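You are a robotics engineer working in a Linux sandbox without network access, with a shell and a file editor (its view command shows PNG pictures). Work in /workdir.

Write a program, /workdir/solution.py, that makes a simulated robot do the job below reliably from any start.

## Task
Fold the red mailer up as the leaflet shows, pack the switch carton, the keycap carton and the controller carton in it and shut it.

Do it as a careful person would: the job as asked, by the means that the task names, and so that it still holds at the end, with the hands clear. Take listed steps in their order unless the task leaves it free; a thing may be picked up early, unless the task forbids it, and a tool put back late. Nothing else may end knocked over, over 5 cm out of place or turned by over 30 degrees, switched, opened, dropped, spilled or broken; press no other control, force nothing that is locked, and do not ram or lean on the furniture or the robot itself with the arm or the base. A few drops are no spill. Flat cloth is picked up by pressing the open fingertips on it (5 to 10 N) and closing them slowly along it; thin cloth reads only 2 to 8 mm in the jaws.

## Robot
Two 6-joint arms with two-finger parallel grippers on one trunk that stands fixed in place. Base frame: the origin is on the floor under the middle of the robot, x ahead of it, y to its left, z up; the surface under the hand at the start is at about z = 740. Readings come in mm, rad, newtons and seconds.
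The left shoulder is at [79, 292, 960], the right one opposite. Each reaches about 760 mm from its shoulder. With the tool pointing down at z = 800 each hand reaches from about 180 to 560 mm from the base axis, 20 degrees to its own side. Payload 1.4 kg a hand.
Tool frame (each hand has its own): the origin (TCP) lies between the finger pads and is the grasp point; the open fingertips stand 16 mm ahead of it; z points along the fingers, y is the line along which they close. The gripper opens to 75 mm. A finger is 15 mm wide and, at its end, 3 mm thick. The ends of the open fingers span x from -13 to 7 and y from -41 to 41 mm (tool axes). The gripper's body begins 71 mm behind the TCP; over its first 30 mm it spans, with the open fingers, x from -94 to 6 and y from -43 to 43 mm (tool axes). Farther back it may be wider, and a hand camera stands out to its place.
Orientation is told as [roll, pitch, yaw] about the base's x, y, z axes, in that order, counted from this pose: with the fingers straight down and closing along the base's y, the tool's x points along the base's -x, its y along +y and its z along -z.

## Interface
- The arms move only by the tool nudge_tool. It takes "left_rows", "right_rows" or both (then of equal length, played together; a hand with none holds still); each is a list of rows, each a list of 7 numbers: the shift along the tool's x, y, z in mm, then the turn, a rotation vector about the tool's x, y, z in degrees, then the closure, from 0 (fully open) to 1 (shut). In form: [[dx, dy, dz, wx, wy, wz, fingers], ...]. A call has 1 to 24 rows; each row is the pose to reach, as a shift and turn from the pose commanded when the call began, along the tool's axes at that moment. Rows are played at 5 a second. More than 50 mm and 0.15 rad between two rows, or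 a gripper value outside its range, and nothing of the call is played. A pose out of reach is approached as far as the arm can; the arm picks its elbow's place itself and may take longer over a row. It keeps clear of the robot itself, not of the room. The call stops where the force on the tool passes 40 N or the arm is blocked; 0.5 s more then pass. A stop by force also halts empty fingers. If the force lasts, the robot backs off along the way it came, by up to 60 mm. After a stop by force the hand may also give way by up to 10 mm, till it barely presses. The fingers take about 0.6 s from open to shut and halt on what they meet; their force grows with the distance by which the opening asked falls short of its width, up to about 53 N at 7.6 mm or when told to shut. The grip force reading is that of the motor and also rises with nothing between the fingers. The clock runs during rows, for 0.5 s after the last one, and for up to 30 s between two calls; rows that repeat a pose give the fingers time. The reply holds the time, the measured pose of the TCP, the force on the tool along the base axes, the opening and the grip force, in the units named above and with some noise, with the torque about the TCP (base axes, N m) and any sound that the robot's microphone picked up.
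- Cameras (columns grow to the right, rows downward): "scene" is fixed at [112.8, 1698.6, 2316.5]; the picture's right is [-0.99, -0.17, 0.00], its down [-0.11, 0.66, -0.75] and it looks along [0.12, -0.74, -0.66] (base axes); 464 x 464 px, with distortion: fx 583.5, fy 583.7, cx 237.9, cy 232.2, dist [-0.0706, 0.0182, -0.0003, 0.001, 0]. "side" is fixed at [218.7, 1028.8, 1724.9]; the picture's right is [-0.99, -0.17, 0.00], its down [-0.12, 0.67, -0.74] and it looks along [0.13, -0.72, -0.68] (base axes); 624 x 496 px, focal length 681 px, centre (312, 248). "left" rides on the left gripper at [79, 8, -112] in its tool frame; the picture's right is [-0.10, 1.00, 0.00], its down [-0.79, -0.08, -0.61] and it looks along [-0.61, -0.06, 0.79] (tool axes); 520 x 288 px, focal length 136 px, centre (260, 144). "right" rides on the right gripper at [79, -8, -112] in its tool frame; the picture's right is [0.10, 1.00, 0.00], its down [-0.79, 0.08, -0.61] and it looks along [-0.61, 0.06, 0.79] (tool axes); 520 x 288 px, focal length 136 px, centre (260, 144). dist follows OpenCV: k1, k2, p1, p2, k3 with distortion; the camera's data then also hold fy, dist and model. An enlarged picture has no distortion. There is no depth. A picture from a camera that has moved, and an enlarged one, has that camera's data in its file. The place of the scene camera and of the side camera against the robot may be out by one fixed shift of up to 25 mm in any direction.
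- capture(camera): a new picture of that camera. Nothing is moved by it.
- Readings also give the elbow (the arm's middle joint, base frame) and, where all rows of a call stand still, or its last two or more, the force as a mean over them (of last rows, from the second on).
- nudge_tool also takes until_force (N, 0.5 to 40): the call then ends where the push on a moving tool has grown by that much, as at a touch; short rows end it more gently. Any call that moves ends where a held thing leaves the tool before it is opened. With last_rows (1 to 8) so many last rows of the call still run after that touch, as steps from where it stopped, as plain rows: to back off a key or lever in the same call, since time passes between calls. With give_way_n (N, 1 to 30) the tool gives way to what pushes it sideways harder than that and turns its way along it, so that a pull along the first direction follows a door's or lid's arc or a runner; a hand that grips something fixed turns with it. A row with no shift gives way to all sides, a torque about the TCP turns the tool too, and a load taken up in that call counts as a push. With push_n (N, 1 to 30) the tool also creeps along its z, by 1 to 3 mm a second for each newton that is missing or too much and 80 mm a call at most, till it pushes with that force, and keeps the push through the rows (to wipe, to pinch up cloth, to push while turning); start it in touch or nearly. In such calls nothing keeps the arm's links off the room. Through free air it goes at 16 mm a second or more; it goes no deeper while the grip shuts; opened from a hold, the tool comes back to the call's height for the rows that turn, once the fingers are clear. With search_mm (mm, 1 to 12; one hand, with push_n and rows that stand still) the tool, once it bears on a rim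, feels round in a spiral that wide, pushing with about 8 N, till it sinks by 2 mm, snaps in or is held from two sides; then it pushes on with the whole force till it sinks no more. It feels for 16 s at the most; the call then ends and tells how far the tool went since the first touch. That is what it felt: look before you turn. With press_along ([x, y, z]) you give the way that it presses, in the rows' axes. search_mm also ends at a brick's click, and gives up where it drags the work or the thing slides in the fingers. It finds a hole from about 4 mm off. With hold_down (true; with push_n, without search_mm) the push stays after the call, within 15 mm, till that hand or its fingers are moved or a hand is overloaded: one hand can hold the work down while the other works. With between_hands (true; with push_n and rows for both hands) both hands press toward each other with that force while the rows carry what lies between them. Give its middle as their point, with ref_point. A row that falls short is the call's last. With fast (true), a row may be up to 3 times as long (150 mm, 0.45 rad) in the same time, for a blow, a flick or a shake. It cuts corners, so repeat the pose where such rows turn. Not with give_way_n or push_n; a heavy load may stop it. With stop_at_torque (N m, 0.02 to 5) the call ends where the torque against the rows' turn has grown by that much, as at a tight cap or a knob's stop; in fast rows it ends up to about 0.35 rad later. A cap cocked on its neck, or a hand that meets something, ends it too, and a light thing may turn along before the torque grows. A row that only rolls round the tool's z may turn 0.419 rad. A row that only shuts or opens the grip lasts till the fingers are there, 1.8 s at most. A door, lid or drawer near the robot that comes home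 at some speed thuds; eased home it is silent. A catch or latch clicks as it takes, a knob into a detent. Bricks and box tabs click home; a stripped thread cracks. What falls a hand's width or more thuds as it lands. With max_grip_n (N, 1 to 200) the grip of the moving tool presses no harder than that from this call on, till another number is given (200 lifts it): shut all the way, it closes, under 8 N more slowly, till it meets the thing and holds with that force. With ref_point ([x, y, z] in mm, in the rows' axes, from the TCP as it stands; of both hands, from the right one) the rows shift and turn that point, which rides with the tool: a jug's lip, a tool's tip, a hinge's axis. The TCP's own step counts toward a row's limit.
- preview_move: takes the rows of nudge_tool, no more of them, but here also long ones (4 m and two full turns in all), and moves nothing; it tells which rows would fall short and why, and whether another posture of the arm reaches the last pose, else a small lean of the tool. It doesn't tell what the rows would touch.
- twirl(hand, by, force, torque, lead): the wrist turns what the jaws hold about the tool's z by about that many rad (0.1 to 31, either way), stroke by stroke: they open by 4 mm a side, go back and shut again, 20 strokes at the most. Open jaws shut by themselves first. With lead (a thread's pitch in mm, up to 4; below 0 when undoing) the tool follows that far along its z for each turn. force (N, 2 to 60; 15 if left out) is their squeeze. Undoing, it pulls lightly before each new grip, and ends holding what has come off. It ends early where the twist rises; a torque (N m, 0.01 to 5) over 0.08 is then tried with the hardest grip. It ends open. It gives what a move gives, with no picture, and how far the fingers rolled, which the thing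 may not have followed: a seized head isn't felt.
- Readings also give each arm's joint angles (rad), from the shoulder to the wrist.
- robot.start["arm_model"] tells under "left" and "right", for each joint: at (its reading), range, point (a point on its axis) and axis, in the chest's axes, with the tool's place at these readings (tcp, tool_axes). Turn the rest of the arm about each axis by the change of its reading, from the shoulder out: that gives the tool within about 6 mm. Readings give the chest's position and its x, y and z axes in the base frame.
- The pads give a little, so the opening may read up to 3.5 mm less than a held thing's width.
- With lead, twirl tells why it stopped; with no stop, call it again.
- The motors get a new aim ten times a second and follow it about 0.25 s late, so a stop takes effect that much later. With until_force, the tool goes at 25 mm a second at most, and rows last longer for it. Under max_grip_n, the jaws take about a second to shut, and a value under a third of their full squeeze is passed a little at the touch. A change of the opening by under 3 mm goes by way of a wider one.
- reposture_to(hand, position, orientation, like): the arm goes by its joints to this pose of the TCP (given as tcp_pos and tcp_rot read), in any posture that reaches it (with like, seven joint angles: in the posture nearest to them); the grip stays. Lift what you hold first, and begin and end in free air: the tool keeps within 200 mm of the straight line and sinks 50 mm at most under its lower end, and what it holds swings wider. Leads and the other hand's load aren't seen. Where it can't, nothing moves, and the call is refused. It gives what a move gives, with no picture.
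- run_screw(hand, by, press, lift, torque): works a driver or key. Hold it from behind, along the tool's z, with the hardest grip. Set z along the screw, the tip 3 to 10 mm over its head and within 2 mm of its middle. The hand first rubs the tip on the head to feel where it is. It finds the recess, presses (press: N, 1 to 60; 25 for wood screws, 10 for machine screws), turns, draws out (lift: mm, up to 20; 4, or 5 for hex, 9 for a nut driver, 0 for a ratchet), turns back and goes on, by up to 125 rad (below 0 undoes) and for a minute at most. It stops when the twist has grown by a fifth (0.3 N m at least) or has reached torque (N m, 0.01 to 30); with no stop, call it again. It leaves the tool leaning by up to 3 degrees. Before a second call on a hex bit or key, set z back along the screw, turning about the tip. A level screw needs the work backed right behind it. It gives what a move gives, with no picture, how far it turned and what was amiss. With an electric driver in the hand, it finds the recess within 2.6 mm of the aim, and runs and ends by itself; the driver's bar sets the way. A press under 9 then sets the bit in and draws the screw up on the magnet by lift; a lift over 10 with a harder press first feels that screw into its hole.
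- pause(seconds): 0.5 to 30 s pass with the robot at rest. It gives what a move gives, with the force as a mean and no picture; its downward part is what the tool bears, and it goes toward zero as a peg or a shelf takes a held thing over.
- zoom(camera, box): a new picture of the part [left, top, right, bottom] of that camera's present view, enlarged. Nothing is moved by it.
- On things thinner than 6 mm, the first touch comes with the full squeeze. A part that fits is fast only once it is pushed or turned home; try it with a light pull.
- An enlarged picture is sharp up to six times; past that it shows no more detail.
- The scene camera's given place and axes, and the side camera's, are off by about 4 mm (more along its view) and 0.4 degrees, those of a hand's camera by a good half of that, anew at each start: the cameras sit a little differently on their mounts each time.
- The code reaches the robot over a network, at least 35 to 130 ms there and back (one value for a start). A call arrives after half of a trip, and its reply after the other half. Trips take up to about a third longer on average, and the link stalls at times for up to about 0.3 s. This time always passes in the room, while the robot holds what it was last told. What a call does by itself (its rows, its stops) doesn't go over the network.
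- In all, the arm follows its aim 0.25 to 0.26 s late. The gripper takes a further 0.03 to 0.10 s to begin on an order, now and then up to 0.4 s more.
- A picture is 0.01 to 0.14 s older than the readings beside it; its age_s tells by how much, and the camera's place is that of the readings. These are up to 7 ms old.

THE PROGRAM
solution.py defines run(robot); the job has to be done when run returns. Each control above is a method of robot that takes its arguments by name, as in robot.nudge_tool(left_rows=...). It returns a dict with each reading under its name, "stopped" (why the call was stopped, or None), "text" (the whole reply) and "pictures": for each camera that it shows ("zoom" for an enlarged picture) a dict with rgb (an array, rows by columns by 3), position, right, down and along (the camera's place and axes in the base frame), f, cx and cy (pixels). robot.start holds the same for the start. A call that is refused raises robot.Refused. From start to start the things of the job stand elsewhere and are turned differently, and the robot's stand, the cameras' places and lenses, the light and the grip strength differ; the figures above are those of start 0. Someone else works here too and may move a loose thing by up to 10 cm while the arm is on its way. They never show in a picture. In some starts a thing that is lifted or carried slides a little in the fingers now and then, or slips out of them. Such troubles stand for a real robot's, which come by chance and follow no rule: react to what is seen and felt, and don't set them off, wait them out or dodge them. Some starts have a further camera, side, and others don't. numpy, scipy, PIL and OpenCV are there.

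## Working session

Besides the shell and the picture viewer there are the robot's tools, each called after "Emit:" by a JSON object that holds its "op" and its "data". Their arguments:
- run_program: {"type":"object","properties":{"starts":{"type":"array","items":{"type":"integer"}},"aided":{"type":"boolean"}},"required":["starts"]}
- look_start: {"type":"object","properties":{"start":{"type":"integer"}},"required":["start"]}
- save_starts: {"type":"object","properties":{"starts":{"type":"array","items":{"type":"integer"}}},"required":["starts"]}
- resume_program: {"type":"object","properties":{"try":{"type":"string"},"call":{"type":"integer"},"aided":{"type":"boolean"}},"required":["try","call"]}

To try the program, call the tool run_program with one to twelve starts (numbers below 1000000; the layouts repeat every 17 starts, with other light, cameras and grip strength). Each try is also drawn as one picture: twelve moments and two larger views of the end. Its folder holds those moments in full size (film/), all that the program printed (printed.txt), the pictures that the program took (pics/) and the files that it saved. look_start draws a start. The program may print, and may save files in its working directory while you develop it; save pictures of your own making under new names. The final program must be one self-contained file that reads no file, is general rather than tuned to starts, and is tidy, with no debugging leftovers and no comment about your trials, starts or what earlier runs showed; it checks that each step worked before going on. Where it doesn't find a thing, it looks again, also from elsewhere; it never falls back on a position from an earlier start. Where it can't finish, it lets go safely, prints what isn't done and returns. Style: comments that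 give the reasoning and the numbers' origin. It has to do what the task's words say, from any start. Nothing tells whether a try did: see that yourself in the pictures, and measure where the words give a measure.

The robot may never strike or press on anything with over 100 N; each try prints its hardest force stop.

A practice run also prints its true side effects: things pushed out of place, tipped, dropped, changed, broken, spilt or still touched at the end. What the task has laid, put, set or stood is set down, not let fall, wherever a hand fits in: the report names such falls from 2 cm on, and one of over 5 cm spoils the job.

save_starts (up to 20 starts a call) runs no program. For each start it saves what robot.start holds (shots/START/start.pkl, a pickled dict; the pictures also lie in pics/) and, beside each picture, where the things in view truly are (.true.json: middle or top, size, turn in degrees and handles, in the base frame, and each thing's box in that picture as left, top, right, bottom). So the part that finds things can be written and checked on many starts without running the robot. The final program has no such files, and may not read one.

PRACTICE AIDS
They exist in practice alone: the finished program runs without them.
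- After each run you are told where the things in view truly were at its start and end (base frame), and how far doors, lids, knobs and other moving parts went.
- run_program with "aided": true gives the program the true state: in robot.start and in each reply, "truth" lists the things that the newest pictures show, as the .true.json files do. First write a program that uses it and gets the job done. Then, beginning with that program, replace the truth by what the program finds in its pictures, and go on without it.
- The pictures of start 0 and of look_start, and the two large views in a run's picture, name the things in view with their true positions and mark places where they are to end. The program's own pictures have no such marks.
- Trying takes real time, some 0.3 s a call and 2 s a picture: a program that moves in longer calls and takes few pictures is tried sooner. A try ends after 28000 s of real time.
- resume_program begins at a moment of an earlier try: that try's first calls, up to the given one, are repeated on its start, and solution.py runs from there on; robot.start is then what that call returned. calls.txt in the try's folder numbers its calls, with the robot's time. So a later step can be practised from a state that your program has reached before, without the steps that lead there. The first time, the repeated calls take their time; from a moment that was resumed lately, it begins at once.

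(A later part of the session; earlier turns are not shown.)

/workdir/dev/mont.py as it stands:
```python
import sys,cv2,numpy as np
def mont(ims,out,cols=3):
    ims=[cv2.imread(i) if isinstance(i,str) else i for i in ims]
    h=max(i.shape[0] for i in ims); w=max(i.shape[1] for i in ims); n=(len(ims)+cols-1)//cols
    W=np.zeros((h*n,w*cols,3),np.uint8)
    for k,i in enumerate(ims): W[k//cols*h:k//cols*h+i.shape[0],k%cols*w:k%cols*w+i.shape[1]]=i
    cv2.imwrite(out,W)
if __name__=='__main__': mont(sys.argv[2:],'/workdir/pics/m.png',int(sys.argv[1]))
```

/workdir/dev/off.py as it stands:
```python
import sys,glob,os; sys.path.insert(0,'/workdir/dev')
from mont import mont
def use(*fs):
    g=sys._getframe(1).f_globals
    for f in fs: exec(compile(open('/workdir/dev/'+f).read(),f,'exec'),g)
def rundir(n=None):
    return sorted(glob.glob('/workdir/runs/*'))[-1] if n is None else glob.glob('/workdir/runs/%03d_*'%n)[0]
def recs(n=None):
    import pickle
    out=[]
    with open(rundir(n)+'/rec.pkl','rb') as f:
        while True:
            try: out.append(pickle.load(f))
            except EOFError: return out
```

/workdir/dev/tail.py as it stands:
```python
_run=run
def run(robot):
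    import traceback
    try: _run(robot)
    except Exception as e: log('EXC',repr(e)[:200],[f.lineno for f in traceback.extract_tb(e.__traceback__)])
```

View /workdir/runs/113_start333/film.png

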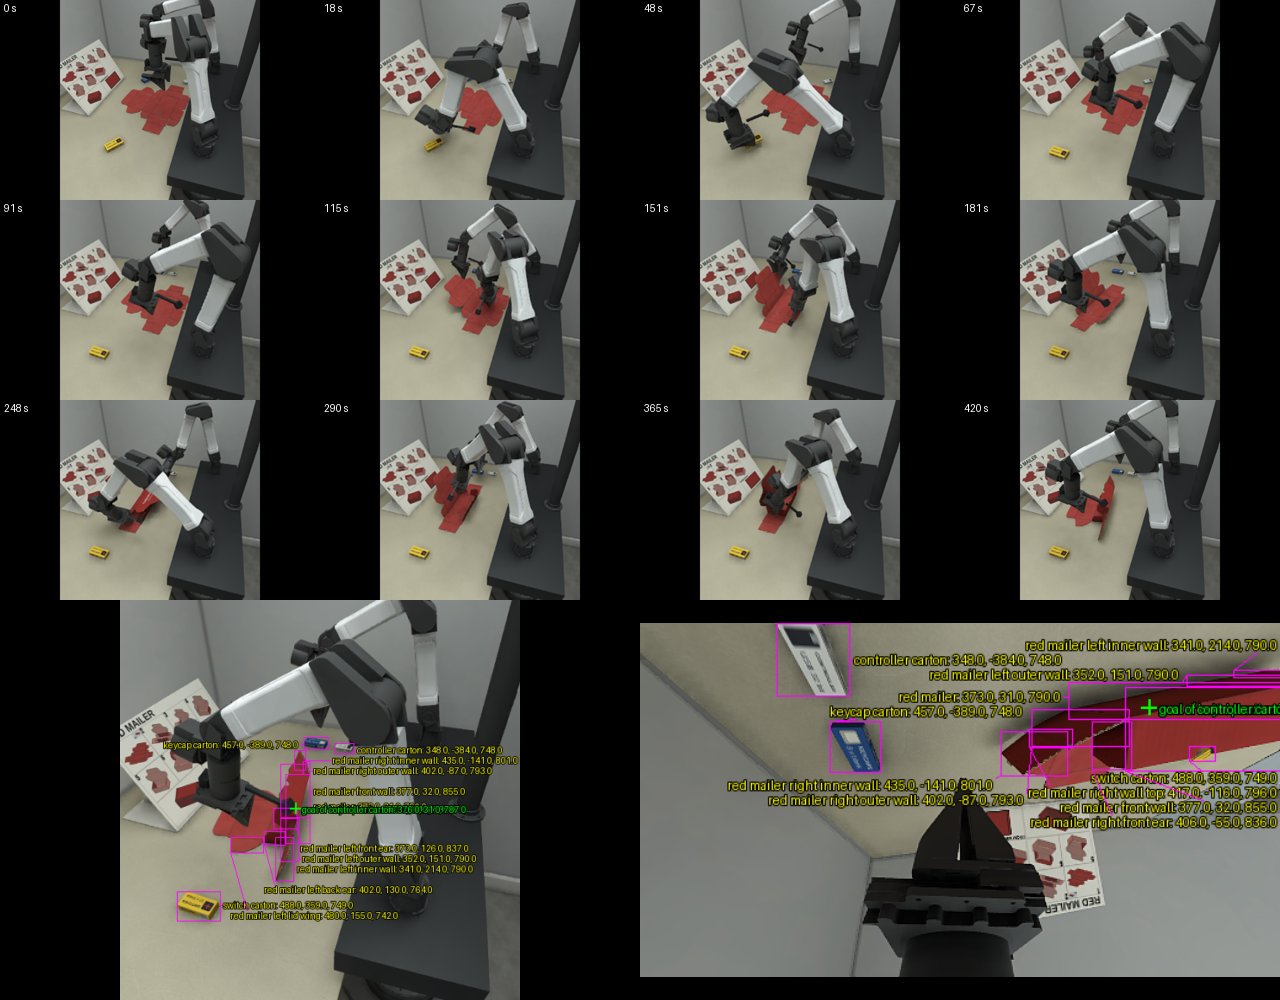

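```bash
cd /workdir; cat src/a_base.py src/b_arm.py
```

```text
"""Fold the red mailer, pack the three cartons in it and shut it.

The mailer is a roll-end tray with a hinged lid. The program keeps a model of it (its place on the
table and the angle of every crease), fits that model to the pictures of the two hand cameras before
and after each step, and repeats a step whose result it does not see. The arms are soft, so every
waypoint names the force that the finger is to exert there and the command is laid beyond the
waypoint by as much as the joints give under that force.

Units are mm, N and N mm; angles are degrees, except joint angles and rotation vectors (rad).
"""
from collections import namedtuple
from contextlib import suppress
from copy import copy
from functools import partial
from itertools import product

import cv2
import numpy as np
from scipy.optimize import least_squares
from scipy.spatial.transform import Rotation

HANDS = ('left', 'right')
OTHER = {'left': 'right', 'right': 'left'}
SIDE = {'left': -1, 'right': 1}
TABLE = 740.0
ZERO = np.zeros(3)


class Trouble(Exception):
    """A move or a step did not go as planned."""


class Slipped(Trouble):
    """The robot stopped because something left the fingers."""


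# ---------------------------------------------------------------------------------------- geometry

def sin(degrees):
    return np.sin(np.radians(degrees))


def cos(degrees):
    return np.cos(np.radians(degrees))


def unit(v):
    return np.asarray(v, float) / np.linalg.norm(v)


def rotation(vector):
    return cv2.Rodrigues(np.asarray(vector, float))[0]


def rotation_vector(R):
    return Rotation.from_matrix(R).as_rotvec()


def rx(degrees):
    return rotation([np.radians(degrees), 0, 0])


def ry(degrees):
    return rotation([0, np.radians(degrees), 0])


def rz(degrees):
    return rotation([0, 0, np.radians(degrees)])


def pose(place=ZERO, R=np.eye(3)):
    T = np.eye(4)
    T[:3, :3], T[:3, 3] = R, place
    return T


def inv(T):
    return pose(-T[:3, :3].T @ T[:3, 3], T[:3, :3].T)


def apply(T, points):
    return np.asarray(points, float) @ T[:3, :3].T + T[:3, 3]


def about(point, R):
    """The turn R about an axis through a point."""
    return pose(point - R @ point, R)


def twist(x):
    return pose(x[:3], rotation(x[3:]))


def difference(A, B):
    """Shift and rotation vector that lead from pose B to pose A."""
    return np.r_[A[:3, 3] - B[:3, 3], rotation_vector(A[:3, :3] @ B[:3, :3].T)]


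def blend(A, B, share):
    step = share * difference(B, A)
    return pose(A[:3, 3] + step[:3], rotation(step[3:]) @ A[:3, :3])


def on_table(x, y, yaw):
    return pose([x, y, TABLE], rz(yaw))


def yaw_of(T):
    return np.degrees(np.arctan2(T[1, 0], T[0, 0]))


def wrapped(degrees):
    return (degrees + 180) % 360 - 180


def near(A, B, shift, turn):
    """Whether two poses on the table differ by less than a shift and a turn."""
    return np.linalg.norm((A - B)[:2, 3]) < shift and abs(wrapped(yaw_of(A) - yaw_of(B))) < turn


# -------------------------------------------------------------------------------------------- arms

TOOL_DOWN = np.diag([-1.0, 1.0, -1.0])      # the attitude from which the readings count
TIP = np.array([1.0, 0.0, 16.0])            # middle of the shut fingers' flat end, tool frame
FULL_GAP = 75.0
JOINTS = [0, 1, 3, 4, 5, 6]                 # the third joint of the readings never moves
# Measured on the arms: how far friction leaves each joint behind its command (rad), and the
# joints' spring rates (N m per rad).
STICK = np.array([0.003, 0.0065, 0.005, 0.004, 0.004, 0.004])
SPRING = np.array([80.0, 80.0, 80.0, 10.0, 10.0, 10.0])
# An arm's errors, as their usual value and spread: for each joint an offset, a bend per N m of
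# weight and a backlash; then the tool's pose on the wrist and the arm's pose on the trunk.
ERROR_MEAN = np.r_[np.zeros(6), 0, 0.001, 0, 0.006, 0.006, 0, 0, 0, 0, [0.001] * 3, np.zeros(12)]
ERROR_SPREAD = np.r_[np.radians([0.5, 0.7, 0.7, 1.4, 1.4, 1.4]), 0.0005, 0.001, 0.001, 0.004, 0.004, 0.003,
                     [0.001] * 6, [0.7] * 3, np.radians([0.25] * 3), [2.0] * 3, np.radians([0.7, 0.7, 0.2])]
BACKLASH_TORQUE = np.array([1, 1, 1, 0.05, 0.03, 0.01])     # N m that take a joint's play up


def read_pose(reply, hand):
    return pose(reply[hand + '_tcp_pos'], Rotation.from_euler('xyz', reply[hand + '_tcp_rot']).as_matrix() @ TOOL_DOWN)


def camera_pose(picture):
    axes = np.c_[picture['right'], picture['down'], picture['along']]
    return pose(picture['position'], Rotation.from_matrix(axes).as_matrix())


class Chain:
    """The joints of one arm as robot.start describes them."""

    def __init__(self, model, chest):
        self.at = np.array(model['at'])[JOINTS]
        self.low, self.high = np.array(model['range'])[JOINTS].T
        self.points = np.array(model['point'])[JOINTS] + chest
        self.axes = np.array([unit(a) for a in np.array(model['axis'])[JOINTS]])
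        self.tool = pose(model['tcp'] + chest, Rotation.from_matrix(np.transpose(model['tool_axes'])).as_matrix())

    def forward(self, q):
        """The tool's pose, its Jacobian and the places of the joints."""
        R, shift, places, axes = np.eye(3), ZERO, np.zeros((6, 3)), np.zeros((6, 3))
        for i in range(6):
            places[i], axes[i] = R @ self.points[i] + shift, R @ self.axes[i]
            R = R @ rotation(self.axes[i] * (q[i] - self.at[i]))
            shift = places[i] - R @ self.points[i]
        T = pose(shift, R) @ self.tool
        return T, np.r_[np.cross(axes, T[:3, 3] - places).T, axes.T], places

    def inverse(self, T, q):
        """The joint angles near q for a tool pose, and by how much they miss it (1 rad as 200 mm)."""
        weight = np.array([1, 1, 1, 200, 200, 200.0])
        for _ in range(40):
            reached, J, _ = self.forward(q)
            miss, J = difference(T, reached) * weight, J * weight[:, None]
            if np.linalg.norm(miss) < 0.05:
                break
            step = np.linalg.solve(J.T @ J + 25 * np.eye(6), J.T @ miss)
            q = np.clip(q + step * min(1, 0.4 / np.abs(step).max()), self.low, self.high)
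        return q, np.linalg.norm(miss)


class Arm:
    """Where a soft arm truly is for its readings, and what to command to bring it somewhere."""

    def __init__(self, hand, start):
        self.chain = Chain(start['arm_model'][hand], np.array(start['chest position']))
        self.errors = ERROR_MEAN
        self.q = self.chain.at
        self.camera = inv(read_pose(start, hand)) @ camera_pose(start['pictures'][hand])
        self.gap = FULL_GAP
        self.settle(read_pose(start, hand))

    def settle(self, command):
        """Take the present pose as the aim, as the robot does after a stop."""
        self.command, self.aim, self.load = command, self.true_pose(), np.zeros(6)
        self.q_aim, self.trailing = self.q, np.zeros(6)

    def weight_torque(self, q):
        """N m on each joint, for upper arm, forearm, wrist and gripper of 1.5, 1, 0.8 and 0.9 kg."""
        T, J, at = self.chain.forward(q)
        links = ((1, 1.5, (at[1] + at[2]) / 2), (2, 1.0, (at[2] + at[3]) / 2),
                 (3, 0.8, at[4]), (5, 0.9, (2 * at[5] + T[:3, 3]) / 3))
        return np.array([sum(kg * np.cross(middle - at[i], [0, 0, -0.00981]) @ J[3:, i]
                             for joint, kg, middle in links if joint >= i) for i in range(6)])

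    @staticmethod
    def bend(errors, torque):
        return errors[:6] + errors[6:12] * torque + errors[12:18] * np.tanh(torque / BACKLASH_TORQUE)

    def mount(self, errors):
        return pose(self.chain.points[0]) @ twist(errors[24:]) @ pose(-self.chain.points[0])

    def pose_with(self, errors, q, torque):
        return self.mount(errors) @ self.chain.forward(q + self.bend(errors, torque))[0] @ twist(errors[18:24])

    def true_pose(self, q=None):
        q = self.q if q is None else q
        return self.pose_with(self.errors, q, self.weight_torque(q))

    def tip(self):
        return apply(self.true_pose(), TIP)

    def readings_for(self, T, guess):
        wanted = inv(self.mount(self.errors)) @ T @ inv(twist(self.errors[18:24]))
        q, miss = self.chain.inverse(wanted, guess + self.errors[:6])
        return q - self.bend(self.errors, self.weight_torque(q)), miss

    def plan(self, T, load):
        """The command that brings the tool truly to T while it exerts a force and a moment at TIP."""
        q, miss = self.readings_for(T, self.q_aim)
        if miss > 2:
            raise Trouble('a pose is out of reach')
        tool, J, _ = self.chain.forward(q)
        at_tip = np.r_[J[:3] + np.cross(J[3:].T, tool[:3, :3] @ TIP).T, J[3:]]
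        self.trailing = np.clip(self.trailing + (q - self.q_aim) / 0.004, -1, 1)
        self.aim, self.load, self.q_aim = T, load, q
        self.command = self.chain.forward(q + at_tip.T @ load / 1000 / SPRING + STICK * self.trailing)[0]
        return self.command


# A waypoint: the tool's point `part` goes to `place` with the attitude `turn` and exerts `force`
# there; `gap` is the opening (None: as before) and `also` holds further pairs of force and part.
# Waypoints are written for the right hand in the mailer's frame and mirrored for the left hand.
Way = namedtuple('Way', 'place turn force part gap also', defaults=(ZERO, TIP, None, ()))
Row = namedtuple('Row', 'pose load gap')
# The frame of a mailer that lies square in front of the robot, with its origin under the trunk.
AHEAD = on_table(0, 0, -90)


def held(lean=0, pitch=0, yaw=0):
    """The right hand's attitude. All 0: fingers down, their wide back toward the lid, closing along u.

    lean tips the wrist outward, pitch tips it toward the robot, yaw turns the fingers' back inward.
    """
    return ry(lean) @ rx(pitch) @ rz(yaw) @ np.array([[0, -1, 0], [-1, 0, 0], [0, 0, -1.0]])


def shifted(way, shift, force=ZERO):
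    return way._replace(place=np.add(way.place, shift), force=force, also=())


def stretched(rows, count):
    """The same rows, some of them repeated, so that there are `count` of them."""
    return [rows[((i + 1) * len(rows) - 1) // count] for i in range(count)]


class Rig:
    """The robot, and what is known of the things in front of it."""

    def __init__(self, robot):
        self.robot = robot
        self.arm = {hand: Arm(hand, robot.start) for hand in HANDS}
        self.box = AHEAD        # the mailer's frame
        self.fold = {}          # crease angles; those not named are flat
        self.cartons = {}       # name -> pose of each carton that is not packed yet
        self.doubted = []       # places where a carton was sought in vain
        self.fallen = set()     # the cartons that have slipped out of the fingers
        self.seated = set()     # the cartons that the fingers have laid in the tray
        self.pressed = set()    # the side walls that have been pressed home
        self.carrying = None    # how the carton in the fingers was taken
        self.shots = []         # the pictures of the last look
        self.clicked = False
        self.read(robot.start)

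    def read(self, reply):
        if 'left_tcp_pos' in reply:
            self.reply = reply
            for hand, arm in self.arm.items():
                arm.q = np.array(reply[hand + '_joint angles'])[JOINTS]
        self.clicked |= 'click' in reply['text']
        return reply

    def call(self, control, **arguments):
        try:
            return self.read(getattr(self.robot, control)(**arguments))
        except self.robot.Refused as refusal:
            raise Trouble(f'{control} was refused: {refusal}') from refusal

    def width(self, hand):
        return self.reply[hand + '_gripper_width']

    def lag(self, hand):
        """How far the fingertips stay behind their aim, along the axes of that hand's waypoints."""
        return (apply(self.arm[hand].aim, TIP) - self.arm[hand].tip()) @ self.box[:3, :3] * [SIDE[hand], 1, 1]

    def resolve(self, hand, way, frame=None):
        """A waypoint as the TCP's pose in the base frame and the force and moment at TIP."""
        frame = self.box if frame is None else frame
        M, Y = frame[:3, :3] @ np.diag([SIDE[hand], 1, 1]), np.diag([1, SIDE[hand], 1])
        R = M @ way.turn @ Y
        load = sum(np.r_[M @ force, np.cross(R @ Y @ (part - TIP), M @ force)]
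                   for force, part in ((way.force, way.part), *way.also))
        return Row(pose(frame[:3, 3] + M @ way.place - R @ Y @ way.part, R), load, way.gap)

    def legs(self, hand, ways, frame=None):
        """For each waypoint the rows that lead to it: 35 mm, 0.11 rad, 3 N or 12 mm of opening a row."""
        arm = self.arm[hand]
        last, legs = Row(arm.aim, arm.load, arm.gap), []
        for way in ways:
            goal = way if isinstance(way, Row) else self.resolve(hand, way, frame)
            goal = goal._replace(gap=last.gap if goal.gap is None else goal.gap)
            step = difference(goal.pose, last.pose)
            effort = np.linalg.norm((goal.load - last.load) * [1, 1, 0.6, 0.005, 0.005, 0.005])
            count = int(np.ceil(max(1, np.linalg.norm(step[:3]) / 35 + effort / 3,
                                    np.linalg.norm(step[3:]) / 0.11 + effort / 4, abs(goal.gap - last.gap) / 12)))
            legs.append([Row(blend(last.pose, goal.pose, s), last.load + s * (goal.load - last.load),
                             last.gap + s * (goal.gap - last.gap)) for s in np.arange(1, count + 1) / count])
            last = goal
        return legs

    def move(self, hand, *ways, **options):
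        self.move_both({hand: ways}, **options)

    def mirror(self, *ways, **options):
        self.move_both({hand: ways for hand in HANDS}, **options)

    def move_both(self, ways, frame=None, in_step=False, **options):
        """Each hand follows its waypoints; in step, they pass each pair of them at the same moment."""
        legs = {hand: self.legs(hand, ways[hand], frame) for hand in ways}
        if in_step:
            counts = [max(map(len, pair)) for pair in zip(*legs.values())]
            legs = {hand: [stretched(leg, count) for leg, count in zip(legs[hand], counts)] for hand in legs}
        self.play({hand: sum(legs[hand], []) for hand in legs}, **options)

    def swing(self, hand, way, frame=None):
        """Go through free air by the joints; near the end of the reach a straight line may leave it."""
        arm, goal = self.arm[hand], self.resolve(hand, way, frame)
        turns = arm.readings_for(goal.pose, arm.chain.at)[0] - arm.q_aim
        shares = np.linspace(0, 1, 2 + int(np.abs(turns).max() / 0.1))[1:-1]
        self.move(hand, *[goal._replace(pose=arm.true_pose(arm.q_aim + s * turns)) for s in shares], goal, goal)

    def grip(self, hands, gap, force=200, rows=4):
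        """Set the opening where the hands stand; the squeeze stays limited to `force` from here on."""
        paths = {hand: [Row(self.arm[hand].aim, self.arm[hand].load, gap)] * rows for hand in hands}
        self.play(paths, max_grip_n=force)

    def play(self, paths, **options):
        """Send rows to the robot. They are all planned first, so nothing moves if one is out of reach."""
        arms = {hand: copy(self.arm[hand]) for hand in paths}
        steps = []
        for i in range(max(map(len, paths.values()))):
            rows = {hand: path[min(i, len(path) - 1)] for hand, path in paths.items()}
            before = {hand: arm.command for hand, arm in arms.items()}
            jumps = np.array([difference(arm.plan(*rows[hand][:2]), before[hand]) for hand, arm in arms.items()])
            parts = 1 + int((np.linalg.norm(jumps.reshape(-1, 2, 3), axis=2) / [49, 0.147]).max())    # a row's limits
            steps += [{hand: (blend(before[hand], arm.command, (k + 1) / parts), rows[hand].gap)
                       for hand, arm in arms.items()} for k in range(parts)]
        for first in range(0, len(steps), 24):
            self.send(steps[first:first + 24], options)
        for hand, arm in arms.items():
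            arm.q, arm.gap = self.arm[hand].q, paths[hand][-1].gap
            self.arm[hand] = arm

    def send(self, steps, options):
        arguments = {}
        for hand in steps[0]:
            moves = [(inv(self.arm[hand].command) @ step[hand][0], step[hand][1]) for step in steps]
            arguments[hand + '_rows'] = [np.r_[T[:3, 3], np.degrees(rotation_vector(T[:3, :3])),
                                               np.clip(1 - gap / FULL_GAP, 0, 1)].tolist() for T, gap in moves]
        reply = self.call('nudge_tool', **arguments, **options)
        for hand, (command, gap) in steps[-1].items():
            self.arm[hand].command, self.arm[hand].gap = command, gap
        if reply['stopped'] or 'out of reach' in reply['text']:
            for hand, arm in self.arm.items():
                arm.settle(read_pose(reply, hand))
            why = reply['stopped'] or 'a hand fell short of its pose'
            raise Slipped(why) if 'left the tool' in why else Trouble(why)

    def resync(self, hand):
        """Rows count from the robot's own command, which a stop leaves some millimetres from the
        readings. A move to an absolute pose makes that command known again."""
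        command = self.arm[hand].command
        self.call('reposture_to', hand=hand, position=command[:3, 3].tolist(),
                  orientation=Rotation.from_matrix(command[:3, :3] @ TOOL_DOWN).as_euler('xyz').tolist(),
                  like=list(self.reply[hand + '_joint angles']))

    def wait(self, seconds):
        self.call('pause', seconds=seconds)

    def shot(self, hand, box=None):
        """A picture from a hand's camera, or an enlarged part of it."""
        if box is None:
            picture = self.call('capture', camera=hand)['pictures'][hand]
        else:
            picture = self.call('zoom', camera=hand, box=box)['pictures']['zoom']
        return Shot(picture, self.arm[hand].true_pose() @ self.arm[hand].camera)
```

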